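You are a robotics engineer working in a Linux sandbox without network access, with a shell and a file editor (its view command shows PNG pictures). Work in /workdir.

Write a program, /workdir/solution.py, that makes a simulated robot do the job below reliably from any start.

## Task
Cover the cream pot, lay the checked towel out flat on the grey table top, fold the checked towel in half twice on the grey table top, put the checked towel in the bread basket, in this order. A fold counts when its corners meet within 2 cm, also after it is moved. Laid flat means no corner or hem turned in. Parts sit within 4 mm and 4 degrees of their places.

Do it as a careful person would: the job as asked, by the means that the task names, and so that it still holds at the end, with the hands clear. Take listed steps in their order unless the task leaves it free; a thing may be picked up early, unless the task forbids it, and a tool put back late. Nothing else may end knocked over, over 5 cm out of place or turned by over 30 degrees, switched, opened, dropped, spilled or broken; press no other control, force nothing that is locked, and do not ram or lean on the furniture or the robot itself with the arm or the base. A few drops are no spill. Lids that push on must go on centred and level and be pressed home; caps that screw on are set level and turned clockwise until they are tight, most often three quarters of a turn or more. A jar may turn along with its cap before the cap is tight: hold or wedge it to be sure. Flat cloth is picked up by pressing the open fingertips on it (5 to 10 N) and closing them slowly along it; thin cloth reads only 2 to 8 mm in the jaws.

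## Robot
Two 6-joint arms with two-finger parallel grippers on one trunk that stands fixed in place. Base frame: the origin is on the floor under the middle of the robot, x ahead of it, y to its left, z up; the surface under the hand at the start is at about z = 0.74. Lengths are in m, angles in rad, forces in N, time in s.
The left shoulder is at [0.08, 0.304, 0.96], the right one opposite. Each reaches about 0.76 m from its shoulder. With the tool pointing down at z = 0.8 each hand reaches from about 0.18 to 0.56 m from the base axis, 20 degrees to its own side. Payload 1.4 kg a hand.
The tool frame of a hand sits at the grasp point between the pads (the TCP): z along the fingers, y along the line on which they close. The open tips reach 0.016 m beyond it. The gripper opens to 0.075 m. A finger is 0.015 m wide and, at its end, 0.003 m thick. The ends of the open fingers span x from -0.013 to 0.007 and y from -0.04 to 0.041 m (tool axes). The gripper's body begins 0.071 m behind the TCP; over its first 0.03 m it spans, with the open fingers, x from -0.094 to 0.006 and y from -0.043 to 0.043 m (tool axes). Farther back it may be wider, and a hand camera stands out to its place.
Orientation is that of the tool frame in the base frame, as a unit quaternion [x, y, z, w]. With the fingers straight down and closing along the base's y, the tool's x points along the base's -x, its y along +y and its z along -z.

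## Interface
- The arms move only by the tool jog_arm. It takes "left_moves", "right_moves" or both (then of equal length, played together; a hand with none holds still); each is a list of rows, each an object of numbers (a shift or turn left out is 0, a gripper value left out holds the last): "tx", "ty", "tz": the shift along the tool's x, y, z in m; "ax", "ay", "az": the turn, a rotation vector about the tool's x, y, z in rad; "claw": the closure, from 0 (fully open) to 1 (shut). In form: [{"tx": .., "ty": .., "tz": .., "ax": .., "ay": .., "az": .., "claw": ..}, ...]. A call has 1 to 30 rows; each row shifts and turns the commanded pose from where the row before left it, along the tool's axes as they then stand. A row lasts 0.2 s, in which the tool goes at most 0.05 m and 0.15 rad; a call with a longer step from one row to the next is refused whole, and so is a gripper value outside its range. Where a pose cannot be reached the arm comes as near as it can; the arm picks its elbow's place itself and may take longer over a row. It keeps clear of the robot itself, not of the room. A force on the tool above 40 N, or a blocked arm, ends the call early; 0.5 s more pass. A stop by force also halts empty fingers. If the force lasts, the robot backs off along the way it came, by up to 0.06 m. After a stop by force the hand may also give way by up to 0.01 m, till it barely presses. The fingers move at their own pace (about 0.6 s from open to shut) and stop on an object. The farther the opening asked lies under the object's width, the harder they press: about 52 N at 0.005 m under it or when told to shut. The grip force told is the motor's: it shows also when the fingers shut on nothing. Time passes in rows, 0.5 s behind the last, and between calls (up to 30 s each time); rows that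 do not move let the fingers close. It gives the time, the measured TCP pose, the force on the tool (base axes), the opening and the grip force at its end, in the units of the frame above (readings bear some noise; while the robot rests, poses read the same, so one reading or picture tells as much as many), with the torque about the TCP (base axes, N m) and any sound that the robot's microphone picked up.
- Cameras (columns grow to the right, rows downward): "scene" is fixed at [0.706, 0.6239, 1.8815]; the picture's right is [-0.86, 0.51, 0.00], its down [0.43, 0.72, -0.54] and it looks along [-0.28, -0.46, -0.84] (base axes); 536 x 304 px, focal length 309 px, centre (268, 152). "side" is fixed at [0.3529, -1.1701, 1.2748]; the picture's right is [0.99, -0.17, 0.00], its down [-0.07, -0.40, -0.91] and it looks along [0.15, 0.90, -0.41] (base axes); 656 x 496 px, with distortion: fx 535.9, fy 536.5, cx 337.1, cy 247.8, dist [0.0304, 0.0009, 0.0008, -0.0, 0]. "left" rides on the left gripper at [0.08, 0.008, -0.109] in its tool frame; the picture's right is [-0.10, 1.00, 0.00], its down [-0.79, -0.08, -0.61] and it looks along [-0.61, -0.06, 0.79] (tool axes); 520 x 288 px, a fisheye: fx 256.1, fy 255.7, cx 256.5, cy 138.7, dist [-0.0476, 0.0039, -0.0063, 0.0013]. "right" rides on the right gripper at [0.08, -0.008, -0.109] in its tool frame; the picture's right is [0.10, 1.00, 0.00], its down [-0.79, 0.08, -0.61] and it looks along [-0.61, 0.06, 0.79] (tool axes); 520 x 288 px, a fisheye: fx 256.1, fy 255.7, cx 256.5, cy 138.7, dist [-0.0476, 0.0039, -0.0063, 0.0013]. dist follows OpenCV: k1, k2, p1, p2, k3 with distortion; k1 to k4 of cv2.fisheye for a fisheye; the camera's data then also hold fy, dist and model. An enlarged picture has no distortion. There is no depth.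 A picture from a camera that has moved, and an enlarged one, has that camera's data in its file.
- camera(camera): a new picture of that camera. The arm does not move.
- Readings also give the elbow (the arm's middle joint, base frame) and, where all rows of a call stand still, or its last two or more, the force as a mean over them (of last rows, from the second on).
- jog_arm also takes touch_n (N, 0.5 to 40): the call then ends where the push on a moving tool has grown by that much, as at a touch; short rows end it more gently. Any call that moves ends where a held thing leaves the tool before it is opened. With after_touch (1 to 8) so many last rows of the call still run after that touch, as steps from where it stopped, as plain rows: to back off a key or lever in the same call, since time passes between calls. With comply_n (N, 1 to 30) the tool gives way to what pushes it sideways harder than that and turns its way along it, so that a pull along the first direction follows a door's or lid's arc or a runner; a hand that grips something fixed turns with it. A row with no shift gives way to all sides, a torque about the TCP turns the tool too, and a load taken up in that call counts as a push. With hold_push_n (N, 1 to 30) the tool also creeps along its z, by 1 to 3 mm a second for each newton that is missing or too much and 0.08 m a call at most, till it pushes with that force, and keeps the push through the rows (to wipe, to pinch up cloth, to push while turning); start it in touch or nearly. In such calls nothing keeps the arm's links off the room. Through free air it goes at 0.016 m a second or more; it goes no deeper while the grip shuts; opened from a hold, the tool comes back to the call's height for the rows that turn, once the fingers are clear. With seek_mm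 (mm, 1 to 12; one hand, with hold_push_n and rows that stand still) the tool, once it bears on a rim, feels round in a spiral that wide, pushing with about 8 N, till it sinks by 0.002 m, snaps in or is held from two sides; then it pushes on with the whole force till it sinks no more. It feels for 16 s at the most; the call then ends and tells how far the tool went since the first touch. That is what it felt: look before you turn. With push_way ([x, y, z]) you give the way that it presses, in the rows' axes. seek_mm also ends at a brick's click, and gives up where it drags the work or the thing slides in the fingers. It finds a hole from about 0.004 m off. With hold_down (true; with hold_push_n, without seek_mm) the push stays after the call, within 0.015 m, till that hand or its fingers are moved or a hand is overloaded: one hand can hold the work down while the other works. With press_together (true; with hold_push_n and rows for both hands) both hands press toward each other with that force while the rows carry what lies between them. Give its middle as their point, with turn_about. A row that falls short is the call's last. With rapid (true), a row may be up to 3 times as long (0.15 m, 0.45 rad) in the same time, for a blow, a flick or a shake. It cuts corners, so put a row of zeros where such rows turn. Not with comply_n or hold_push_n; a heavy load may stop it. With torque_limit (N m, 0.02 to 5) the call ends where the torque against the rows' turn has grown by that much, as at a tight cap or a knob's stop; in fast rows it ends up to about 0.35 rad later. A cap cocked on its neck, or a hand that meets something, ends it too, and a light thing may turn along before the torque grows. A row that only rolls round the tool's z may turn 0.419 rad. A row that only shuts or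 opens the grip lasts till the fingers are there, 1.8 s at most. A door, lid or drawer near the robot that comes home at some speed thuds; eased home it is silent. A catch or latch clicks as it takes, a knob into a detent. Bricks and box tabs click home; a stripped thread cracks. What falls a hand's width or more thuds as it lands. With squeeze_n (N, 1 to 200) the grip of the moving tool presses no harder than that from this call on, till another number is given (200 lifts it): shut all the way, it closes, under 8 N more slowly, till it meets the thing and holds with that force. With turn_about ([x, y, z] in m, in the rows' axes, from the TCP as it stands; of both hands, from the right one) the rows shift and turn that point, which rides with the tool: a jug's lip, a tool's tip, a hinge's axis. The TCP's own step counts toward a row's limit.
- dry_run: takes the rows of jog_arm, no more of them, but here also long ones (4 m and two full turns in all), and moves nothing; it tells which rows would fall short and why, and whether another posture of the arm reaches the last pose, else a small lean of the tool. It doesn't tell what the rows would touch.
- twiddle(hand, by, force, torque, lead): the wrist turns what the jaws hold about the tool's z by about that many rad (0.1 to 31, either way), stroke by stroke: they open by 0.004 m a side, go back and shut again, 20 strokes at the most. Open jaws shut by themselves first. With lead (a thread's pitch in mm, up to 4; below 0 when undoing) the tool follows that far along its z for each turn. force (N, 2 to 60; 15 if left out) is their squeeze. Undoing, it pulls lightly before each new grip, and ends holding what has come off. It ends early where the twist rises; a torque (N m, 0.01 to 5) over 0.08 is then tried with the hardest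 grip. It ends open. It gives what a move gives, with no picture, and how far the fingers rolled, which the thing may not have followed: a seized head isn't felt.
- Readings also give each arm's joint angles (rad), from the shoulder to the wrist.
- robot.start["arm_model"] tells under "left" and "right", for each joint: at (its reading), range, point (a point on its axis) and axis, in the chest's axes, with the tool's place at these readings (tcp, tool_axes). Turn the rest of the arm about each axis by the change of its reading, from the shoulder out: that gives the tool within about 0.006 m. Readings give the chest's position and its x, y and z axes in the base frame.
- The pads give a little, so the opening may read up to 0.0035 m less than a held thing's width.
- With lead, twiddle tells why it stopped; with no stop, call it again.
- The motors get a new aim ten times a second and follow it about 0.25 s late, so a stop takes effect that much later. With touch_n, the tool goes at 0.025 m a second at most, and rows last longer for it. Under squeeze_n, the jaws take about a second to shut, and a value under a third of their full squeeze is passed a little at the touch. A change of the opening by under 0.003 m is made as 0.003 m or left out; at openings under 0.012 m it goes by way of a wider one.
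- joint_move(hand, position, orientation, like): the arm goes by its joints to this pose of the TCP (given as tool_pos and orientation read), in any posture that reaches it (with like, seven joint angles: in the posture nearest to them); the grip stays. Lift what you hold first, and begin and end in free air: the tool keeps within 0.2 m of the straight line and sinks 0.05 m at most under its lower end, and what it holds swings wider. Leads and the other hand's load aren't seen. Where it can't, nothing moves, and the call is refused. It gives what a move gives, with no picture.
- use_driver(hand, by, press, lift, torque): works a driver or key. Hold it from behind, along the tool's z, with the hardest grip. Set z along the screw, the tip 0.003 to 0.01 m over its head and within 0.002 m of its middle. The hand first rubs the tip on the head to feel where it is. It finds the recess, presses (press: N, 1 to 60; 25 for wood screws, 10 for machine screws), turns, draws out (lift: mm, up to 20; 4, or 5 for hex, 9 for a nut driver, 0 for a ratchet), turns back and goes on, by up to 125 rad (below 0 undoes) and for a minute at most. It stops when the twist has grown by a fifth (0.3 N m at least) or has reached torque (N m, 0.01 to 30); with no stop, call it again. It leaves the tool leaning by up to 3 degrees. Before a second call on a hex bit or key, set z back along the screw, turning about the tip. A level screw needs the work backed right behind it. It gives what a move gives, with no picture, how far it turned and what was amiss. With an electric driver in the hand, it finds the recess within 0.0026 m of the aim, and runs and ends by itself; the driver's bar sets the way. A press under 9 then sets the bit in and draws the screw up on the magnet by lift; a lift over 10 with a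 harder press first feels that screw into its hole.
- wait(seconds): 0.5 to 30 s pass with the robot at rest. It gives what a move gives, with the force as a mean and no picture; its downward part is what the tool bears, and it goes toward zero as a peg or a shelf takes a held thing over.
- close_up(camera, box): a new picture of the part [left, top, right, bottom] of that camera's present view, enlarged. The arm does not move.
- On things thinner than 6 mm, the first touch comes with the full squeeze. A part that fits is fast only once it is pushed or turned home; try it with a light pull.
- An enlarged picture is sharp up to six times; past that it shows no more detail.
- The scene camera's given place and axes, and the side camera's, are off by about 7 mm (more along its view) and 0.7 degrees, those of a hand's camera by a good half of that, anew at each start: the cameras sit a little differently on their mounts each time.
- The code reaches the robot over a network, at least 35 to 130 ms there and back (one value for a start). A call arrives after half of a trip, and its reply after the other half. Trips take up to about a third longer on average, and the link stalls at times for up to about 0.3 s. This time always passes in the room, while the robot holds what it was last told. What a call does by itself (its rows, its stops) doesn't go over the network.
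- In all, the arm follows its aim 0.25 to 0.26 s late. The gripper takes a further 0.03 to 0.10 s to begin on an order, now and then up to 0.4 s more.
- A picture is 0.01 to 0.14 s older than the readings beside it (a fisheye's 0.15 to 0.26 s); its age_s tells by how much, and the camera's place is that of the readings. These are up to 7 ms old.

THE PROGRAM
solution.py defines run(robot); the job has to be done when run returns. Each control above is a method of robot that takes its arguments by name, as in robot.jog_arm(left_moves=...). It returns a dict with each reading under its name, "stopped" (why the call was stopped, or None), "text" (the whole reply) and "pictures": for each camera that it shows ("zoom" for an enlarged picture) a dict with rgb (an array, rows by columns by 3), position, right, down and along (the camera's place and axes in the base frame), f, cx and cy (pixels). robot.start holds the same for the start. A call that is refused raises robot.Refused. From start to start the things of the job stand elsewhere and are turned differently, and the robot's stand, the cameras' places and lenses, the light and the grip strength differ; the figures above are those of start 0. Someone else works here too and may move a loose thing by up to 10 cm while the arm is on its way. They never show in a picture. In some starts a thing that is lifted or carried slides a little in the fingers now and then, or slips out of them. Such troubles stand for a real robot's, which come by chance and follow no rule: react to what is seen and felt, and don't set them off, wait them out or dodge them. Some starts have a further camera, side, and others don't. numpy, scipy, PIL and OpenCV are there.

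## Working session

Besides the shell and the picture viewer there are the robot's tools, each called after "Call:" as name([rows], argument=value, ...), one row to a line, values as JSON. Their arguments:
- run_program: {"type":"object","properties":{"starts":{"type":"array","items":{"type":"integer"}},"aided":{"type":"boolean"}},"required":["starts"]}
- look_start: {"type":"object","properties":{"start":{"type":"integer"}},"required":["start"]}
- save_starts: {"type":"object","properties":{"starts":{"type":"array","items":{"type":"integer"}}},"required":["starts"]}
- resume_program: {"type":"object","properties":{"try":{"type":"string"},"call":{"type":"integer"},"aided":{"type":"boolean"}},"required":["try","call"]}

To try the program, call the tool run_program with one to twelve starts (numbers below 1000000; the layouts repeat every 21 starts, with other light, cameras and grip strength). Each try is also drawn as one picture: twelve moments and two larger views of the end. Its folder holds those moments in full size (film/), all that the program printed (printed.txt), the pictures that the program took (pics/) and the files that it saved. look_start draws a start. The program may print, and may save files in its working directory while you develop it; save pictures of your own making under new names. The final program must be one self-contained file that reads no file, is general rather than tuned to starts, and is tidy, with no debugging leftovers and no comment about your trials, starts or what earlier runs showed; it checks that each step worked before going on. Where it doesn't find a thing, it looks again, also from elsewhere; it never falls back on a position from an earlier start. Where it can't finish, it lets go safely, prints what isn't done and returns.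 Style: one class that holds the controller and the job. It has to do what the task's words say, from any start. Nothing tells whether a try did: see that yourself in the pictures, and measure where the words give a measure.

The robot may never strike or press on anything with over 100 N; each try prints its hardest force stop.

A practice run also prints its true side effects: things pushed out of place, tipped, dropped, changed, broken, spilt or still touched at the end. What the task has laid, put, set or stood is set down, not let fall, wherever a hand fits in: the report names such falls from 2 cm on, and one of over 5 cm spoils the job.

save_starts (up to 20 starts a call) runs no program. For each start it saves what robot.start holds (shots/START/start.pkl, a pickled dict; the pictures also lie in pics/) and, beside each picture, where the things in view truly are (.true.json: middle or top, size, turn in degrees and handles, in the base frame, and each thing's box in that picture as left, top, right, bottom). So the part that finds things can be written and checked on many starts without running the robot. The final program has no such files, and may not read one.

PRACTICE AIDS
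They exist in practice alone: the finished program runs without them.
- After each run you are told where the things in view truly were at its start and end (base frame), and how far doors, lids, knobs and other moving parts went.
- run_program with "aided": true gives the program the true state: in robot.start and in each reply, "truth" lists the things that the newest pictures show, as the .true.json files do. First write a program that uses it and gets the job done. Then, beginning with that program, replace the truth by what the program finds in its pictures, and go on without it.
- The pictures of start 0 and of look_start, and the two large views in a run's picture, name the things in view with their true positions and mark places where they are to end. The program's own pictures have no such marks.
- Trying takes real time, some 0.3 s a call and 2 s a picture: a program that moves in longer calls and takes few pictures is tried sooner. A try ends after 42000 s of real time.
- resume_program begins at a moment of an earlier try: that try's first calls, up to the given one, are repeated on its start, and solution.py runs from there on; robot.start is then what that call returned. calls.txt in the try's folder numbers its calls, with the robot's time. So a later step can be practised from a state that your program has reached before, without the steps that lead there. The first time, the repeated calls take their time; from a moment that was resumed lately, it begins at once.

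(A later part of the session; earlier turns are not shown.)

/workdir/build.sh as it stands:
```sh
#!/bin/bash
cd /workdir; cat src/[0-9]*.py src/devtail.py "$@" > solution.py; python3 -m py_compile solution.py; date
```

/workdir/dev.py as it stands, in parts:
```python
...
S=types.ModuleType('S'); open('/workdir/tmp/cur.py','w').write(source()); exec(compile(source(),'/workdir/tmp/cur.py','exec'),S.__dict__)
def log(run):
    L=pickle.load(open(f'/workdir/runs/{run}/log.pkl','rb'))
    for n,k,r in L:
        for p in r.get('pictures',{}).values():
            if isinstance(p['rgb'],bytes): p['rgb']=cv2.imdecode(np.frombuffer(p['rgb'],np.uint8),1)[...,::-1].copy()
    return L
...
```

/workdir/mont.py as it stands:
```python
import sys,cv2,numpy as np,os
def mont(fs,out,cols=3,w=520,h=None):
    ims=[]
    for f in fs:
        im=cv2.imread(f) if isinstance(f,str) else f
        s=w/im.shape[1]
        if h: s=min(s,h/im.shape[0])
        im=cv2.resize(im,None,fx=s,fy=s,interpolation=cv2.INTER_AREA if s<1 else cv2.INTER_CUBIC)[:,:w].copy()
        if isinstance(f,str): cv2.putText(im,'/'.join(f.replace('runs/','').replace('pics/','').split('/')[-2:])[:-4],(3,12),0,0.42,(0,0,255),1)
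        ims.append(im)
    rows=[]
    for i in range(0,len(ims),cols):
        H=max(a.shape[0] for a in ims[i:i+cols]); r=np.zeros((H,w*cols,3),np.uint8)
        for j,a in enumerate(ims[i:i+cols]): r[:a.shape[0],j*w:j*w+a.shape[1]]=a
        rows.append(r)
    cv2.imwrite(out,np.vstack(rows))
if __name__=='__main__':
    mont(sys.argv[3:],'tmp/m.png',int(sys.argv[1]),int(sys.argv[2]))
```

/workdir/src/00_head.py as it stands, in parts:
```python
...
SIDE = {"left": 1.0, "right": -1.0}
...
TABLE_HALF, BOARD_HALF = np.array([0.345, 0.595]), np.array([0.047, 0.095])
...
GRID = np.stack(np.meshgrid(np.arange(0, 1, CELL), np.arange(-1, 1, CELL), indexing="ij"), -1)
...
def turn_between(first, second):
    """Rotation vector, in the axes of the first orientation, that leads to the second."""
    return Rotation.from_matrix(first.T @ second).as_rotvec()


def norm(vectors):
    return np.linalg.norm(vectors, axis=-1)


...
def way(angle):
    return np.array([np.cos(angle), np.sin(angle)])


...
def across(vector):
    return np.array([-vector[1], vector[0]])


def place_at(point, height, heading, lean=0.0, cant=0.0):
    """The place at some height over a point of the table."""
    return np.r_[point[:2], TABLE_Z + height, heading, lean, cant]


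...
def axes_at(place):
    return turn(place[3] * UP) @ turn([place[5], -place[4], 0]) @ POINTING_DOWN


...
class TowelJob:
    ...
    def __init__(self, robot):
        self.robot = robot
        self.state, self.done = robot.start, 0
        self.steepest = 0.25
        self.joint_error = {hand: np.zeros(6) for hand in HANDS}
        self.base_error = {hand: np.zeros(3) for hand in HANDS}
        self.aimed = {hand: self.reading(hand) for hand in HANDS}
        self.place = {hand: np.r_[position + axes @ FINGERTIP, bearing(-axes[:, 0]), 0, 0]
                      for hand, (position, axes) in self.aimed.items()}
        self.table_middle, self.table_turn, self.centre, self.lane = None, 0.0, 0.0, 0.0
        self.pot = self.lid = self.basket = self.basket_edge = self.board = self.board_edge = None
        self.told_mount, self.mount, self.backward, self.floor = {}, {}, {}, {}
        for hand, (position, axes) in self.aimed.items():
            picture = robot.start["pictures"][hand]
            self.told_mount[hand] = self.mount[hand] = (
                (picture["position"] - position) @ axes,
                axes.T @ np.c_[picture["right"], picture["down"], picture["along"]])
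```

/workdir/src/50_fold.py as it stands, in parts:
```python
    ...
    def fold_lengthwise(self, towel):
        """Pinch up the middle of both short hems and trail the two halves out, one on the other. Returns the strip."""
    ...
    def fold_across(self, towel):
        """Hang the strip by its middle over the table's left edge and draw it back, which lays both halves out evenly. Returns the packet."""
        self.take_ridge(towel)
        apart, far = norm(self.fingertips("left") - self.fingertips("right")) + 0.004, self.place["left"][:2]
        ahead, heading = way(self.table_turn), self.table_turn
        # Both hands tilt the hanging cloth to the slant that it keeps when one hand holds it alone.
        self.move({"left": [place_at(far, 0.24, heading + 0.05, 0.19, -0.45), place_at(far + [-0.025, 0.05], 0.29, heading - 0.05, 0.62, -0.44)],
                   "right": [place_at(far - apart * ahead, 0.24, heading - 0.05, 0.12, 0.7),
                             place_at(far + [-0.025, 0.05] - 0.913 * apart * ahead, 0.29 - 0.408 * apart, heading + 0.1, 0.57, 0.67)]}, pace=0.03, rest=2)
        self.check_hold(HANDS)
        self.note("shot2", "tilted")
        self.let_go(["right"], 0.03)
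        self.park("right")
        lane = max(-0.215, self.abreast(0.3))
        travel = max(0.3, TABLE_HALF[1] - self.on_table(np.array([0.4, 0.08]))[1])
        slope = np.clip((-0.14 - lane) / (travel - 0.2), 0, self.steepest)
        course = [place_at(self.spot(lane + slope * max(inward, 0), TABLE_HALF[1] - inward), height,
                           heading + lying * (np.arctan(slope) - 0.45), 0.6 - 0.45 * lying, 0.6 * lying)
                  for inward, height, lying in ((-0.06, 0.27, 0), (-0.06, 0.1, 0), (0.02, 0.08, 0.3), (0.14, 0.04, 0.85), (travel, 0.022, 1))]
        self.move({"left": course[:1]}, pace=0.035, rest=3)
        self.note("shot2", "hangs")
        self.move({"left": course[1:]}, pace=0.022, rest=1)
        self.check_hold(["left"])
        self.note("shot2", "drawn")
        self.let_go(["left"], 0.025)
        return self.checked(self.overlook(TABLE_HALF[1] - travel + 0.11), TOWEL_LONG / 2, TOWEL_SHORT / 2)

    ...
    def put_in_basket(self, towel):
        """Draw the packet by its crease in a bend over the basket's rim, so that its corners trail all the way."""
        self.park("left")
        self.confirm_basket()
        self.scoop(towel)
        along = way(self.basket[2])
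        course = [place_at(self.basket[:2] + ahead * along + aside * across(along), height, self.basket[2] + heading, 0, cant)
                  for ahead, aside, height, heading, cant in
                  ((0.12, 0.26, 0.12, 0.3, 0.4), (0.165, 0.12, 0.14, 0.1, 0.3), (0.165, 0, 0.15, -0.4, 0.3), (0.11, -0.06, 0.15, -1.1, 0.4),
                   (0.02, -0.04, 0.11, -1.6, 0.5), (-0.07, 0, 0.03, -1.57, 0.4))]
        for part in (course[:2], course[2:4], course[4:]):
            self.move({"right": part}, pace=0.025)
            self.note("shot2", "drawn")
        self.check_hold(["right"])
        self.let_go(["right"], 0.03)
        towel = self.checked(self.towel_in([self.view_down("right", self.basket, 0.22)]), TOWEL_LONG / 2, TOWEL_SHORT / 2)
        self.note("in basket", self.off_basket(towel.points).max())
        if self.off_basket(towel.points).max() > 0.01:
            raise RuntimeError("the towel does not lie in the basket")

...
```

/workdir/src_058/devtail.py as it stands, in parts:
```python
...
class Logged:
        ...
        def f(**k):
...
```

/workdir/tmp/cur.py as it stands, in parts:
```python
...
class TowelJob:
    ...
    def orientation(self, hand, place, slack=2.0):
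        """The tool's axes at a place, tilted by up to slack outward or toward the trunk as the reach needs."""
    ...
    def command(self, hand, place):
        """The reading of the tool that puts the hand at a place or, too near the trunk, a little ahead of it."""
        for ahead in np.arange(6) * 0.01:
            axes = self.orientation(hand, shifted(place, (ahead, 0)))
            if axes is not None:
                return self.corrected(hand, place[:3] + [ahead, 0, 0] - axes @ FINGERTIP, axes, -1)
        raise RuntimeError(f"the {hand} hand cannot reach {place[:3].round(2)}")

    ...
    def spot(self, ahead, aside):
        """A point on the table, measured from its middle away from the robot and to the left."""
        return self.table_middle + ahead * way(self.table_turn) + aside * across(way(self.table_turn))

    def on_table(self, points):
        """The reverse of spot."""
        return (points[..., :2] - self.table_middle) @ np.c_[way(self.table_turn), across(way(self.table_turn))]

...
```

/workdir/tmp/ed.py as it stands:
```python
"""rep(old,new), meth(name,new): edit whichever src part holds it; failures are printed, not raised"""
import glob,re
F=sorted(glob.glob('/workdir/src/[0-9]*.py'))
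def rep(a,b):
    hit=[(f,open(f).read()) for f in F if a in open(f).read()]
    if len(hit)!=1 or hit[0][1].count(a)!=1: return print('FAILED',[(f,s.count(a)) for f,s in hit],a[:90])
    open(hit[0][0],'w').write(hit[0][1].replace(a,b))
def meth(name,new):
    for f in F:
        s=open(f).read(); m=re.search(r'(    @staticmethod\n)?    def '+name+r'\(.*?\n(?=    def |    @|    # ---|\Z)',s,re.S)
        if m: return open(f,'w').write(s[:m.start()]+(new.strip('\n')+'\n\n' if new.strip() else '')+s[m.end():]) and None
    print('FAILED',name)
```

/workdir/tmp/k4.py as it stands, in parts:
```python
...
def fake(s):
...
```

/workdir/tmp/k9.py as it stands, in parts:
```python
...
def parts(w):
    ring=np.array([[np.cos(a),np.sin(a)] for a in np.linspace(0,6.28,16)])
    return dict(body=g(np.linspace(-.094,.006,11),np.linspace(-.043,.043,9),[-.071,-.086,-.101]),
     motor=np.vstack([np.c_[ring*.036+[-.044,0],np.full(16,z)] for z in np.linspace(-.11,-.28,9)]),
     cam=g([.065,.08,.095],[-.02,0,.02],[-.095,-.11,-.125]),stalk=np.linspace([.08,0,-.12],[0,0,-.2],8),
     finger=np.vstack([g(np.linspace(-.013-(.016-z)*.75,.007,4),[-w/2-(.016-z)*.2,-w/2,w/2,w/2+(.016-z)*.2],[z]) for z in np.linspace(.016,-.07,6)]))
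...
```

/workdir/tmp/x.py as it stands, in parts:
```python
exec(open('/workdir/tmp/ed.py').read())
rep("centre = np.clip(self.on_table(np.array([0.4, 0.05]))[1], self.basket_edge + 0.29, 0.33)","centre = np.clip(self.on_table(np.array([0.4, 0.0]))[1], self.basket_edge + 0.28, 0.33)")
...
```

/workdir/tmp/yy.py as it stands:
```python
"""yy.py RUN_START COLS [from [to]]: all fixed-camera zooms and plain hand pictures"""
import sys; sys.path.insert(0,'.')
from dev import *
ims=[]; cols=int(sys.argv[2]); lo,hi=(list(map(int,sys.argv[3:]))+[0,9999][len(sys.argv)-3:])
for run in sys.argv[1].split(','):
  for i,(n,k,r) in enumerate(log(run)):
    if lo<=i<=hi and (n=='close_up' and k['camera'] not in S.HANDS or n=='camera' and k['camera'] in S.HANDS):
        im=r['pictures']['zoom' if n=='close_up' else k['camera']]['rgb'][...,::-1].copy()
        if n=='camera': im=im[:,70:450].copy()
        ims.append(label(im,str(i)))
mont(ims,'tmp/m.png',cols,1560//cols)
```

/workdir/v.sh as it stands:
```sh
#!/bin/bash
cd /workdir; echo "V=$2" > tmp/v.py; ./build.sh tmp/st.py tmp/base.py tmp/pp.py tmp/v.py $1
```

```bash
cd /workdir; cat > tmp/k7.py <<'E'
import sys,traceback,time; sys.path.insert(0,'.'); sys.path.insert(0,'tmp')
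from k4 import *
from k9 import parts
from scipy.spatial.distance import cdist
body=np.vstack([v[::2] for v in parts(.04).values()])
for s in map(int,sys.argv[1:]) if sys.argv[1:] else [k for k in range(21) if k!=3]:
    J=fake(s); bad=[]; info=[]
    if os.environ.get('ST'): J.steepest=float(os.environ['ST'])
    def rect(m,u,a,b):
        d=S.GRID-m; k=(abs(d@u)<a)&(abs(d@S.across(u))<b); return N(seen=k|True,blue=0,area=1,mask=k,points=S.GRID[k],weave=k*1j,corners=[],colours=np.zeros(3))
    def t(name,seen,f):
        J.towel_in=lambda v:seen; J.place={h:S.place_at([0.3,.3*S.SIDE[h]],.28,0) for h in S.HANDS}; J.aimed={h:J.command(h,J.place[h]) for h in S.HANDS}
        try: return f()
        except (RuntimeError,ValueError) as e:
            fr=[q.name for q in traceback.extract_tb(e.__traceback__)][2:]; bad.append(f'{name}/{"/".join(q for q in fr if q not in("move","<listcomp>","command"))}: {str(e)}')
    J.same_corner=lambda t,c:c; J.pose=lambda h:J.aimed[h]
    J.reach_of=lambda t,p,d:((t.points-p)[abs((t.points-p)@S.across(d))<.02]@d).max(); J.level=lambda h:0; J.phase_of=lambda *a:np.exp(1.33j); J.mapped=lambda *a:(0,True); J.miss=lambda *a:0.; J.opening=lambda h:.003; J.blueness=lambda v:0; J.checked=lambda t,*a:t; J.find_basket=lambda v:True
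    J.last=None; fo=J.follow; J.gap=9; J.marks={}
    def off(h):
        o=J.orientation(h,J.place[h]); return 9 if o is None else round(float(S.norm(S.turn_between(o,S.axes_at(J.place[h])))),2)
    def note(*a):
        if a[0] in('setting','pinched'): J.marks.setdefault(a[0],[]).append({h:(J.place[h].copy(),off(h)) for h in (a[1:] if a[0]=='setting' else a[1])})
        if a[0]=='shot2' and a[1] in('tilted','hangs'): J.marks.setdefault(a[1],[]).append([off(h) for h in S.HANDS])
        if a[0]=='scooped': J.marks['scoop']=(J.place['right'][[0,1,3]].round(2).tolist(),J.so)
    J.note=note
    def follow(paths,claw=None,**k):
        for i in range(len(next(iter(paths.values())))):
            P=[(lambda p:p[0]+body@p[1].T)(paths[h][i] if h in paths else J.aimed[h]) for h in S.HANDS]; J.gap=min(J.gap,cdist(*P).min())
        fo(paths,claw,**k)
        if np.all(claw==0.47): J.so=off('right')
    J.follow=follow; u=S.way(J.table_turn)
    flat=rect(J.spot(-.173,J.centre),u,.165,.236); t('f1',flat,lambda:J.fold_lengthwise(flat))
    e=J.marks['setting'][0]; m=(e['left'][0]+e['right'][0])[:2]/2+.058*u
    if os.environ.get('M'): m=np.array(eval(os.environ['M']))
    strip=rect(m,u,.086,.24); J.gap=9; J.marks={}; t('f2',strip,lambda:J.fold_across(strip)); gap=J.gap
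    end,o=J.marks['setting'][-1]['left'] if len(J.marks.get('setting',[]))>1 else (np.zeros(6),9)
    v=S.way(end[3]); mid=end[:2]-.058*v+.11*S.across(v); C=J.on_table(np.array([mid+.0825*a*v+.1175*b*S.across(v) for a,b in S.SIGNS]))
    info+=['strip',m.round(2),'tilt',J.marks.get('tilted'),J.marks.get('hangs',[[0]])[0][0],'end',end[[0,1,3]].round(2),o,'xt',C[:,0].min().round(3),C[:,0].max().round(3),'ytmax',C[:,1].max().round(2),'gap',round(gap,3)]
    pack=rect(mid,v,.086,.122); t('basket',pack,lambda:J.put_in_basket(pack))
    print(s,J.table_middle.round(2),*info,J.marks.get('scoop'),*[b for b in bad if 'does not lie in the b' not in b],sorted(set(map(str,J.jumps)))[:3],flush=True)
E
export OMP_NUM_THREADS=1; (ST=0.45 python3 tmp/k7.py 0 1 2 4 6 12 13 14 15 > tmp/a.txt &) ; ST=0.15 python3 tmp/k7.py 0 1 2 4 6 12 13 14 15; sleep 5; cat tmp/a.txt; python3 - <<'E'
from dev import *
L=log('059_start106'); print(L[1][2]['left_tool_pos'],L[1][2]['right_tool_pos'])
E
```

```text
0 [ 0.48 -0.02] strip [0.35 0.07] tilt [[0.0, 0.0]] 0.0 end [ 0.37  0.08 -0.3 ] 0.0 xt -0.248 -0.021 ytmax 0.36 gap 0.034 ([0.33, 0.13, -0.3], 0.08) []
1 [ 0.58 -0.22] strip [0.39 0.05] tilt [[0.0, 0.0]] 0.0 end [ 0.42  0.07 -0.3 ] 0.0 xt -0.306 -0.079 ytmax 0.55 gap 0.036 ([0.37, 0.12, -0.3], 0.0) []
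2 [ 0.64 -0.18] strip [0.39 0.05] tilt [[0.0, 0.0]] 0.0 end [ 0.47  0.08 -0.3 ] 0.05 xt -0.3 -0.073 ytmax 0.51 gap 0.036 ([0.42, 0.13, -0.3], 0.0) []
4 [ 0.54 -0.38] strip [ 0.35 -0.04] tilt [[0.0, 0.0]] 0.0 end [ 0.37 -0.08 -0.3 ] 0.35 xt -0.306 -0.079 ytmax 0.55 gap 0.03 ([0.32, -0.03, -0.3], 0.18) []
6 [ 0.58 -0.12] strip [0.39 0.06] tilt [[0.0, 0.0]] 0.0 end [ 0.43  0.08 -0.3 ] 0.0 xt -0.293 -0.066 ytmax 0.46 gap 0.036 ([0.38, 0.13, -0.3], 0.0) []
12 [ 0.54 -0.08] strip [0.35 0.05] tilt [[0.0, 0.0]] 0.0 end [ 0.39  0.08 -0.3 ] 0.0 xt -0.285 -0.058 ytmax 0.41 gap 0.034 ([0.34, 0.13, -0.3], 0.0) []
13 [ 0.54 -0.18] strip [0.35 0.05] tilt [[0.0, 0.0]] 0.0 end [ 0.37  0.08 -0.3 ] 0.0 xt -0.3 -0.073 ytmax 0.51 gap 0.034 ([0.32, 0.13, -0.3], 0.1) []
14 [ 0.58 -0.02] strip [0.39 0.09] tilt [[0.0, 0.0]] 0.0 end [ 0.44  0.08 -0.3 ] 0.0 xt -0.278 -0.051 ytmax 0.36 gap 0.036 ([0.4, 0.13, -0.3], 0.0) []
15 [ 0.48 -0.12] strip [0.35 0.05] tilt [[0.0, 0.0]] 0.0 end [ 0.36  0.08 -0.3 ] 0.0 xt -0.263 -0.036 ytmax 0.46 gap 0.034 ([0.31, 0.13, -0.3], 0.22) []
0 [ 0.48 -0.02] strip [0.35 0.07] tilt [[0.0, 0.0]] 0.0 end [ 0.38  0.08 -0.3 ] 0.0 xt -0.246 -0.019 ytmax 0.36 gap 0.034 ([0.33, 0.13, -0.3], 0.02) []
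1 [ 0.58 -0.22] strip [0.39 0.05] tilt [[0.0, 0.0]] 0.0 end [ 0.5   0.07 -0.03] 0.32 xt -0.221 -0.049 ytmax 0.53 gap 0.036 ([0.44, 0.11, -0.03], 0.0) []
2 [ 0.64 -0.18] strip [0.39 0.05] tilt [[0.0, 0.0]] 0.0 end [ 0.57  0.08 -0.03] 0.53 xt -0.203 -0.031 ytmax 0.49 gap 0.036 ([0.51, 0.12, -0.03], 0.0) []
4 [ 0.54 -0.38] strip [ 0.35 -0.04] tilt [[0.0, 0.0]] 0.0 end [ 0.46 -0.08 -0.03] 0.63 xt -0.221 -0.049 ytmax 0.53 gap 0.03 ([0.39, -0.04, -0.03], 0.0) []
6 [ 0.58 -0.12] strip [0.39 0.06] tilt [[0.0, 0.0]] 0.0 end [ 0.52  0.08 -0.07] 0.35 xt -0.202 -0.02 ytmax 0.44 gap 0.036 ([0.46, 0.12, -0.07], 0.0) []
12 [ 0.54 -0.08] strip [0.35 0.05] tilt [[0.0, 0.0]] 0.0 end [ 0.46  0.08 -0.15] 0.1 xt -0.218 -0.02 ytmax 0.4 gap 0.034 ([0.4, 0.13, -0.15], 0.0) []
13 [ 0.54 -0.18] strip [0.35 0.05] tilt [[0.0, 0.0]] 0.0 end [ 0.47  0.08 -0.03] 0.2 xt -0.203 -0.031 ytmax 0.49 gap 0.034 ([0.41, 0.12, -0.03], 0.0) []
14 [ 0.58 -0.02] strip [0.39 0.09] tilt [[0.0, 0.0]] 0.0 end [ 0.5   0.08 -0.2 ] 0.2 xt -0.228 -0.02 ytmax 0.36 gap 0.036 ([0.44, 0.13, -0.2], 0.0) []
15 [ 0.48 -0.12] strip [0.35 0.05] tilt [[0.0, 0.0]] 0.0 end [ 0.39  0.08 -0.22] 0.0 xt -0.231 -0.02 ytmax 0.46 gap 0.034 ([0.34, 0.13, -0.22], 0.0) []
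[0.4492, -0.0082, 0.769] [0.3315, -0.0134, 0.7712]
```

```bash
cd /workdir; cat > tmp/t1.py <<'E'
exec(open('/workdir/tmp/ed.py').read())
rep('''        self.steepest = 0.25
''','')
rep('''        slope = np.clip((-0.14 - lane) / (travel - 0.2), 0, self.steepest)
        course = [place_at(self.spot(lane + slope * max(inward, 0), TABLE_HALF[1] - inward), height,
                           heading + lying * (np.arctan(slope) - 0.45), 0.6 - 0.45 * lying, 0.6 * lying)
''','''        course = [place_at(self.spot(lane + 0.15 * max(inward, 0), TABLE_HALF[1] - inward), height, heading - 0.3 * lying, 0.6 - 0.45 * lying, 0.6 * lying)
''')
E
python3 tmp/t1.py; cat tmp/pp.py; ./v.sh tmp/g4.py "dict()"
```

```text
def true(J,R):
    t=next((t for t in R.log[-1][2].get('truth',[]) if t['name']=='checked towel'),None)
    if t is None: J.look('scene'); t=R.th['checked towel']
    return np.array(t['own_corners'])
def mm(x): return (np.array(x)*1000).round().astype(int).tolist()
def cant_of(J,h,d):
    y=J.pose(h)[1][:,1]; return round(float(np.degrees(y[2]*np.sign(y[:2]@d))),1)
def hold(J,hands,claws,force,**k):
    down=np.mean([-UP@J.aimed[h][1] for h in hands],0)
    J.follow({h:[J.aimed[h]]*len(claws) for h in hands},claws,hold_push_n=force,push_way=unit(down).tolist(),**k)
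def shut(J,places,w,force,steps=1,end=0.):
    c=1-w/FULL_OPENING; hold(J,places,[c]*(2 if force<9 else 5)+list(np.linspace(c,1-end/FULL_OPENING,steps+1)[1:]),force)
def undo(J,places,w,force=7):
    J.move({h:[shifted(p,rise=-.008)] for h,p in places.items()},pace=.012)
    J.follow({h:[J.aimed[h]] for h in places},1-min(w+.004,.075)/FULL_OPENING)
    J.move({h:[shifted(p,rise=.03)] for h,p in places.items()},pace=.02)
def lever(J,h):
    """where the load bears, along the tool's y, from the fingertips' middle"""
    ax=J.pose(h)[1]; F=np.array(J.state[h+'_force'])@ax; T=np.array(J.state[h+'_ft_torque'])@ax
    return (T[0]+FINGERTIP[2]*F[1])/min(F[2],-3)
def roll(J,h,a):
    p,ax=J.aimed[h]; new=ax@turn([a,0,0]); return (p+(ax-new)@FINGERTIP,new)
def level(J,R,hands,w,force,n=4,gain=.018):
    c=1-w/FULL_OPENING; hold(J,hands,[c]*3,force)
    for _ in range(n):
        im={h:np.clip(lever(J,h)/(w/2+.002),-1,1) for h in hands}; R.say('  level',{h[0]:(round(im[h],2),J.state[h+'_force'][2],round(float(np.degrees(J.pose(h)[1][2,1])),1)) for h in hands})
        if max(map(abs,im.values()))<.3: break
        down=np.mean([-UP@J.aimed[h][1] for h in hands],0)
        J.follow({h:[roll(J,h,-gain*im[h]*(abs(im[h])>.15))]*2 for h in hands},hold_push_n=force,push_way=unit(down).tolist())
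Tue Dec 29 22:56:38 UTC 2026
```

Call:
resume_program(try="034_start106", call=223, aided=true)

```text
start 106: the program ran to its end; ended at 446 s after 84 calls; force stops 0; side effects: none; picture: runs/060_start106/film.png
truly, at the start (base frame, m): sour cream lid middle [0.595, 0.196, 0.767], turned -108.0 degrees; checked towel middle [0.429, 0.197, 0.764], its own corners [[0.343, 0.136, 0.75], [0.361, 0.273, 0.742], [0.41, 0.223, 0.783], [0.452, 0.095, 0.771]], 20% lying open; grey table top top [0.585, -0.225, 0.74], turned -90.0 degrees; basket top [0.451, -0.518, 0.745], turned -104.0 degrees; sour cream pot middle [0.634, 0.08, 0.775], turned -90.0 degrees; serving board middle [0.635, 0.13, 0.744], turned -90.0 degrees
truly, at the end (base frame, m): sour cream lid middle [0.634, 0.078, 0.814], turned -118.0 degrees; checked towel middle [0.45, -0.521, 0.749], its own corners [[0.526, -0.639, 0.75], [0.533, -0.633, 0.749], [0.531, -0.634, 0.755], [0.519, -0.64, 0.746]], 27% lying open; grey table top top [0.585, -0.225, 0.74], turned -90.0 degrees; basket top [0.451, -0.518, 0.745], turned -104.0 degrees; bread basket middle [0.451, -0.518, 0.762], turned -104.0 degrees; kefir jar lid middle [0.47, -0.882, 0.747], turned 90.0 degrees
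```

```bash
cd /workdir; cut -c1-230 runs/060_start106/out.txt; OMP_NUM_THREADS=1 python3 tmp/yy.py 060_start106 6
```

```text
[2 335s 4r] restored 049_start106
[8 341s 27r] aim [3, 4, 3, 2, 3, 3, 2]
[13 350s 59r] misses {'right': np.float64(0.4)}
[16 358s 171r] pinched {'right': 0.0045}
[17 358s 173r] RIDGE [0.0045] [array([ 0.316, -0.001,  0.758])]
[17 358s 173r]  towel [[0.451, -0.231, 0.741], [0.452, 0.23, 0.741], [0.454, 0.233, 0.747], [0.453, -0.227, 0.742]] 0.48 0.773
[19 362s 220r] shot2 aside
[21 362s 224r]   gaps [[-3, -4, -1], [-2, -4, -5], [-10, -455, 0], [9, 455, 4]] [array([0.323, 0.002, 0.77 ])]
[23 365s 264r] hem [-12.  -7.] [-8.099  7.651] [ 0.456  0.002  0.74  -0.005  0.1    0.   ] {'left': -0.002, 'right': np.float64(0.0023489477759759403)}
[30 371s 331r] RIDGE [0.0378] [array([0.445, 0.002, 0.747])]
[30 371s 331r]  towel [[0.442, -0.225, 0.741], [0.452, 0.23, 0.741], [0.454, 0.234, 0.746], [0.445, -0.221, 0.742]] 0.47 0.775
[31 373s 349r] shot2 gripped 0.0036
[33 373s 352r]   gaps [[-1, -2, -2], [-3, -2, -4], [-4, -443, 0], [6, 443, 2]] [array([0.445, 0.002, 0.747]), array([0.323, 0.002, 0.77 ])]
[34 376s 397r] shot2 tilted
[36 376s 401r]   gaps [[2, 5, -10], [-5, -15, -7], [11, 2, 6], [-4, 18, -9]] [array([0.419, 0.049, 1.018]), array([0.305, 0.052, 0.977])]
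[36 376s 401r] setting right
[36 376s 401r] right [0.305 0.052 0.977]
[40 385s 499r] shot2 hangs
[42 385s 503r]   gaps [[5, 12, -6], [-1, -19, -10], [4, 3, 4], [2, 28, 0]] [array([0.366, 0.431, 1.009])]
[43 392s 613r] shot2 drawn
[45 392s 617r]   gaps [[0, 10, 4], [-8, 7, -7], [8, -4, 1], [0, 7, 10]] [array([0.409, 0.074, 0.765])]
[45 392s 617r] setting left
[45 392s 617r] left [0.409 0.074 0.765]
[53 400s 666r] FOLDED 0.266 [16.6  7.9] GAP [[0, 10, 4], [-8, 7, -7], [8, -4, 1], [0, 7, 10]] OUT [[280, 90, 745], [440, 51, 754], [494, 284, 745], [334, 319, 741]]
[62 414s 714r] basket [ 0.445 -0.526 -0.254] True
[62 414s 714r]   ERR [-5.997 -8.412 -0.575]
[68 425s 792r] scooped 0.0033
[70 432s 932r] shot2 drawn
[72 432s 936r]   gaps [[6, 12, 3], [-5, 5, -12], [5, -7, 2], [6, 14, 13]] [array([ 0.63 , -0.444,  0.87 ])]
[73 435s 993r] shot2 drawn
[75 435s 997r]   gaps [[11, 2, 0], [7, 8, -1], [-5, -8, -1], [9, 2, 2]] [array([ 0.541, -0.61 ,  0.895])]
[76 438s 1062r] shot2 drawn
[78 438s 1067r]   gaps [[7, 0, 4], [1, 2, -6], [-7, -7, 1], [13, 5, 9]] [array([ 0.383, -0.508,  0.774])]
[79 440s 1085r] setting right
[79 440s 1085r] right [ 0.379 -0.508  0.771]
[83 445s 1131r] FOLDED 0.285 [17.6 17.9] GAP [[7, 1, 4], [2, 1, -6], [-7, -6, 1], [12, 6, 9]] OUT [[310, -550, 758], [526, -639, 750], [590, -480, 759], [369, -397, 752]]
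[84 445s 1133r] in basket -0.014457009731599052
[84 445s 1133r] end
```

View /workdir/tmp/m.png

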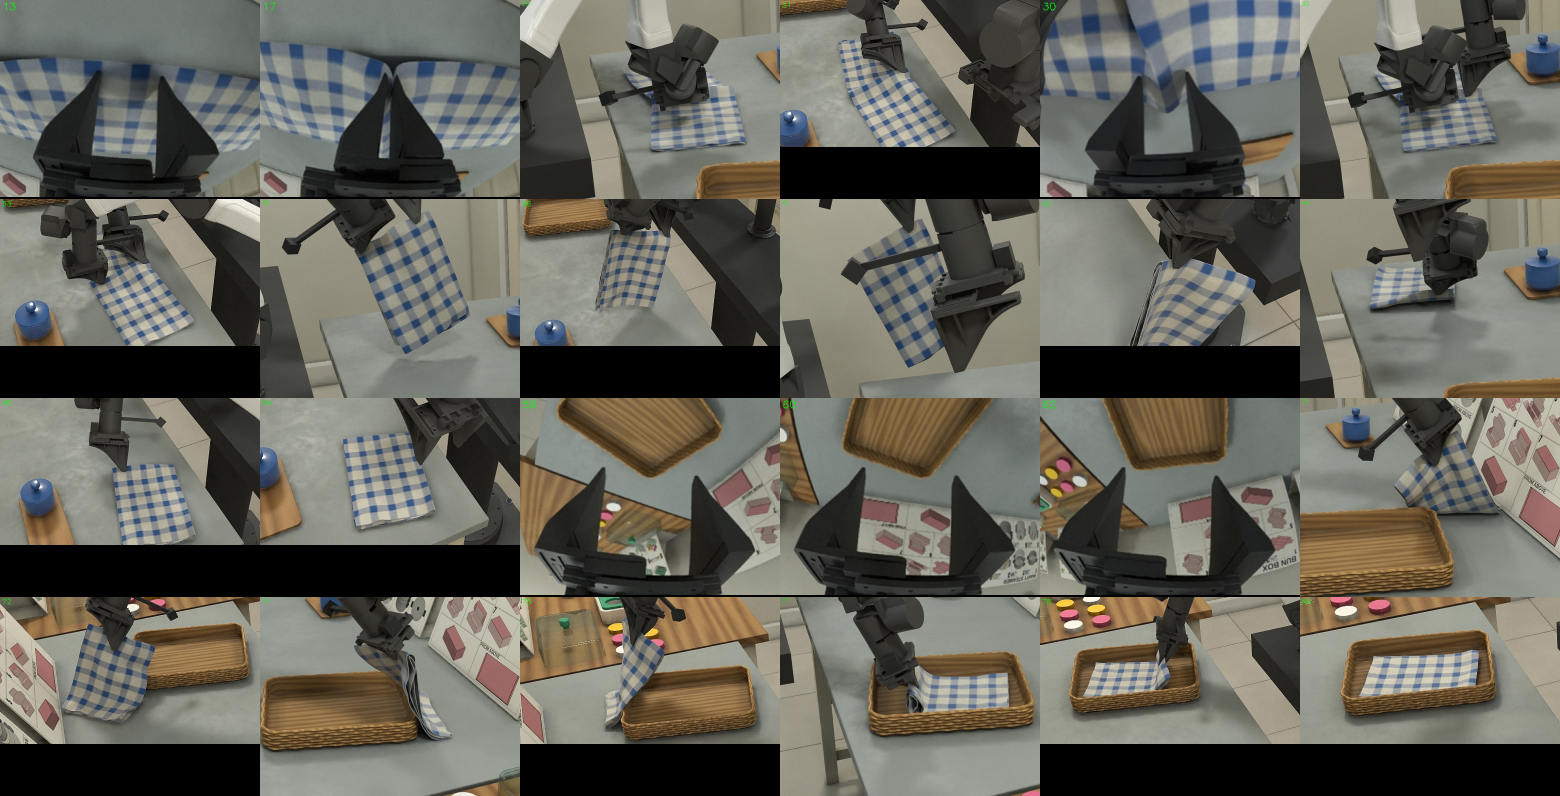

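```bash
cd /workdir; cp -r src src_060; cat tmp/rounds.py; OMP_NUM_THREADS=1 python3 tmp/rounds.py 034 | cut -c1-260
```

```text
import re,sys,glob
run=sys.argv[1]
for f in sorted(glob.glob(f'runs/{run}_start*/out.txt'),key=lambda f:int(re.search(r'start(\d+)',f)[1])):
    s=re.search(r'start(\d+)',f)[1]
    if sys.argv[2:] and s not in sys.argv[2:]: continue
    o=[]; op=None
    for l in open(f):
        l=re.sub(r'np\.float\d+\(([^)]*)\)',r'\1',l).replace('np.','').strip(); m=re.match(r'\[(\d+) (\d+)s \d+r\]\s+(.*)',l)
        if not m: continue
        c,t,x=m.groups(); x=x.replace("'left': ",'L').replace("'right': ",'R').replace('True_','T').replace('False_','F').replace('True','T').replace('False','F').replace(', ',',')
        if x.startswith('layout'): o.append(x)
        if x.startswith('towel'): op=x.split()[-2]
        if x.startswith('flat?'): o.append(f'={op}@{c}')
        if x.startswith('ROUND'): o.append('\n  '+t+'s '+x[6:].split(' [')[1][:30])
        if x.startswith("LAY"): o.append(x.split()[2]+f"({c})")
        if x.startswith("stretched"): o.append("s"+x.split()[1])
        if x.startswith(('aim','misses','scooped')): o.append(x.replace('misses ','m'))
        if x.startswith(('FLAT','FOLDED')): o.append('\n ')
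        if x.startswith(('TROUBLE','RECOVER','NOT',"FLAT","FOLDED","DONE","Runt")): o.append(f'[{c}] '+x[:110])
    print(s,*o)
105 layout 0 0.04 =0.23@71 
  90s ] s0.58 s0.43 toward(128) =0.64@140 
  212s (0.47,T,T),(0.39,F,T)] s0.43 away(158) =0.81@170 
  262s (0.76,F,T),(0.56,T,F)] =0.88@182 
  280s (0.87,T,T)] =0.83@194 
  296s (1.03,T,T)] s0.438 toward(211) =0.76@223 
  340s (0.97,T,T),(0.58,F,F)] s0.425 away(240) =0.92@252 
  399s (1.06,F,T),(0.75,T,F)] =0.98@264 
  417s (0.98,T,T)] =0.95@276 
  436s (0.99,T,T)] s0.421 away(293) =0.92@305 
  484s (1.01,F,T),(0.82,T,F)] =0.97@317 
  503s (1.01,T,T)] =0.94@329 
  522s (1.01,T,T)] s0.425 away(346) =0.89@358 
  572s (0.98,F,T),(0.69,T,F)]
106 layout 1 0.02 =0.2@74 
  91s ] s0.58 s0.421 toward(131) =0.74@143 
  214s (0.62,T,T),(0.48,F,T)] s0.418 away(177) =0.95@189 
  [189] FLAT aim [0,1,-4,-3,-2,1,3] m{L-1.4,R-2.7} 
  [216] FOLDED 0.533 [15. 16.] GAP [[-2,-4,-1],[-3,-4,-5],[-1,-476,0],[2,476,4]] aim [3,4,3,2,3,4,2] m{L-1.6} 
  [248] FOLDED 0.27 [17.  24.1] GAP [[-15,21,4],[-28,4,-2],[1,15,2],[12,2,4]] scooped 0.0081 
  [276] FOLDED 0.289 [28.7 23.3] GAP [[-7,-31,4],[20,20,-16],[16,17,4],[-43,-68,16]] [285] DONE
107 layout 2 0.055 =0.19@70 
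  87s ] s0.583 s0.422 toward(128) =0.43@140 
  213s ] s0.438 s0.581 s0.428 toward(201) =0.67@213 
  347s (0.74,T,T),(0.31,F,F)] s0.421 away(232) =0.94@244 
  400s (1.04,F,T),(0.85,T,T)] =0.95@256 
  [256] FLAT aim [0,0,-1,-1,2,4,3] m{L-1.0,R-3.4} 
  [284] FOLDED 0.53 [12.5 13.9] GAP [[-7,-4,-1],[-5,-3,-3],[0,-474,2],[-2,473,0]] aim [1,0,0,0,-1,2,2] m{L-1.1} 
  [316] FOLDED 0.265 [13.1 10.6] GAP [[-7,4,1],[-9,1,-1],[7,-2,-8],[-5,5,10]] scooped 0.0036 
  [343] FOLDED 0.276 [13.4 17.5] GAP [[42,-20,0],[6,14,0],[-3,-7,-6],[39,-27,6]] [352] DONE
109 layout 4 0.02 [39] TROUBLE lid a move fell short (stopped in row 5 (left hand): the held thing left the tool; the commanded pose  =0.19@85 
  110s ] s0.377 s0.42 toward(128) =0.27@140 
  206s ] s0.563 s0.401 toward(181) =0.44@193 
  309s ] [207] TROUBLE the towel is not in view =0.14@223 
  365s ] [265] TROUBLE the towel has slipped from the jaws =0.16@282 
  476s ] s0.554 s0.417 toward(341) =0.67@353 
  610s (0.79,T,F)]
111 layout 6 0.04 =0.21@74 
  96s ] s0.571 s0.41 toward(134) =0.69@146 
  233s (0.73,T,T),(0.36,F,F)] [164] TROUBLE the towel has slipped from the jaws =0.34@181 
  294s ] s0.582 s0.444 toward(223) =0.72@235 
  394s (0.92,T,T)] s0.424 away(253) =0.96@265 
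  [265] FLAT aim [2,3,0,-2,2,6,8] m{L-7.0,R-4.0} m{L-1.0,R-4.7} m{R-1.7} 
  [308] FOLDED 0.526 [12.7  8.1] GAP [[4,1,3],[11,0,-6],[8,474,8],[-15,-473,1]] aim [2,4,4,3,3,2,2] m{L-1.2} 
  [341] FOLDED 0.257 [16.8 17.2] GAP [[5,2,1],[0,-9,-1],[91,11,8],[-86,0,-6]] scooped 0.0031 
  [368] FOLDED 0.284 [14.1 38.1] GAP [[-1,-18,-2],[-79,73,-15],[52,-86,11],[26,-5,2]] [377] DONE
113 layout 8 0.04 [40] TROUBLE lid a move fell short (stopped in row 4 (left hand): the held thing left the tool; the commanded pose  =0.21@89 
  116s ] s0.32 s0.467 s0.467 s0.445 toward(181) =0.36@193 
  316s ] s0.542 [226] TROUBLE the towel's corner is not in view =0.53@238 
  395s ] s0.55 s0.44 toward(280) =0.68@292 
  494s (1.0,T,T)] s0.427 away(309) =0.97@321 
  548s (1.01,F,T),(0.85,T,F)] =0.96@333 
  565s (1.02,T,T),(0.97,F,T)]
114 layout 9 0.055 =0.21@74 
  95s ] s0.552 s0.436 toward(131) =0.44@143 
  221s ] s0.547 s0.407 toward(184) =0.69@196 
  316s (0.48,T,F)] s0.42 toward(215) =0.72@227 
  372s (0.93,T,F)] s0.416 toward(246) =0.61@258 
  428s (0.73,T,T),(0.53,F,F)] s0.443 away(277) =0.75@289 
  481s (0.72,F,F)] s0.413 toward(307) =0.72@319 
  523s (0.94,T,T)] s0.438 away(337) =0.86@349 
  576s (0.89,F,F)]
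117 layout 12 0.02 =0.21@70 
  90s ] s0.549 s0.438 toward(128) =0.64@140 
  216s (0.9,T,T)] s0.425 away(158) =0.95@170 
  [170] FLAT aim [0,0,-1,-2,-2,4,6] m{L-3.4,R-5.1} m{R-2.5} 
  [205] FOLDED 0.528 [15.7 12.4] GAP [[-19,-6,-5],[-4,-2,-1],[-19,-473,15],[4,469,-19]] aim [6,5,3,2,2,5,5] m{L-0.2} 
  [238] FOLDED 0.272 [20.  15.3] GAP [[-11,20,0],[-11,1,-1],[4,15,-3],[-4,4,4]] scooped 0.011 
  [265] FOLDED 0.295 [27.7 35.7] GAP [[31,12,3],[2,23,6],[20,16,0],[9,-27,-3]] [274] DONE
118 layout 13 0.04 =0.23@72 
  95s ] s0.572 s0.419 toward(130) =0.74@142 
  223s (0.91,T,T)] s0.429 away(160) =0.95@172 
  [172] FLAT aim [2,-1,-1,-5,-2,1,4] m{L-3.7,R-5.6} m{L-2.5,R-4.0} m{R2.7} 
  [215] FOLDED 0.528 [16.8 14.1] GAP [[-5,-3,-4],[-5,-3,-1],[-1,-476,0],[1,476,-3]] aim [4,4,3,3,1,2,3] m{L1.3} 
  [249] FOLDED 0.286 [33.8 12.6] GAP [[13,9,4],[-7,0,-2],[39,-2,1],[-19,11,5]] scooped 0.003 
  [277] FOLDED 0.304 [29.1 36.6] GAP [[76,-70,4],[3,8,-1],[12,-29,2],[61,-49,3]] [286] DONE
119 layout 14 0.055 =0.27@70 
  92s ] s0.582 s0.424 toward(128) =0.68@140 
  219s (0.54,T,F)] s0.421 toward(166) =0.68@178 
  287s (1.02,T,T),(0.59,F,F)] s0.41 away(209) =0.96@221 
  362s (1.04,F,T),(0.7,T,F)] =0.96@233 
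  [233] FLAT aim [9,7,7,1,1,5,2] m{L-2.6,R-1.8} 
  [261] FOLDED 0.518 [13.7 12. ] GAP [[2,-1,6],[3,-1,1],[-2,-474,3],[1,474,2]] aim [3,1,1,0,0,0,2] m{L-3.1} 
  [293] FOLDED 0.279 [35.2 22.7] GAP [[4,-2,0],[-74,-13,3],[83,-23,-2],[-5,34,-1]] scooped 0.0034 
  [320] FOLDED 0.288 [30.2 32.6] GAP [[-3,-3,-1],[-22,64,4],[-14,-75,-4],[33,8,-1]] [329] DONE
120 layout 15 0.02 =0.21@77 
  95s ] s0.575 s0.423 toward(136) =0.7@148 
  230s (0.97,T,T),(0.58,T,F),(0.38,F, s0.441 away(165) =0.81@177 
  280s (0.8,T,T),(0.79,F,F),(0.54,F,F =0.81@189 
  299s (1.01,T,T),(0.79,T,F),(0.34,T, s0.428 toward(206) =0.69@218 
  346s (1.05,T,T),(0.93,F,T),(0.4,F,F s0.443 away(237) =0.79@249 
  393s (0.32,T,F)] s0.442 toward(266) =0.75@278 
  439s (1.05,T,T)] s0.435 away(296) =0.8@308 
  486s (0.97,T,F),(0.76,T,F),(0.45,F, =0.77@320 
  505s (1.03,T,T),(0.8,T,F),(0.33,T,F [339] TROUBLE the towel has slipped from the jaws =0.29@356 
  564s ]
123 layout 18 0.055 =0.22@73 
  93s ] s0.562 s0.421 toward(132) =0.64@144 
  226s (0.88,T,T)] s0.434 away(163) =0.94@175 
  273s (0.81,T,F)] s0.436 toward(193) =0.71@205 
  320s (0.95,T,T),(0.61,F,F)] s0.415 away(223) =0.87@235 
  372s (0.75,T,F)] =0.97@247 
  391s (1.04,T,T)] =0.93@259 
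  410s (1.07,T,T)] s0.434 away(278) =0.8@290 
  460s (0.8,F,T),(0.66,T,F)] =0.82@302 
  479s (0.86,T,F)] s0.422 toward(319) =0.64@331 
  527s (0.83,T,T)] s0.421 away(349) =0.96@361 
  [361] FLAT aim [-1,-2,-2,-1,2,4,8] m{L-7.9,R-4.6} m{L-1.0,R-3.2} 
  [396] FOLDED 0.522 [13.1  5.5] GAP [[-33,-1,0],[-38,0,0],[-11,-475,0],[16,474,0]] aim [3,1,1,2,3,4,5] m{L-1.6} 
  [429] FOLDED 0.249 [17.5 -6.1] GAP [[-38,5,3],[-35,6,1],[-8,-1,1],[5,0,1]] scooped 0.0037 
  [456] FOLDED 0.29 [25.8 19.5] GAP [[4,36,3],[-3,0,-8],[12,48,5],[-5,-12,6]] [465] DONE
```

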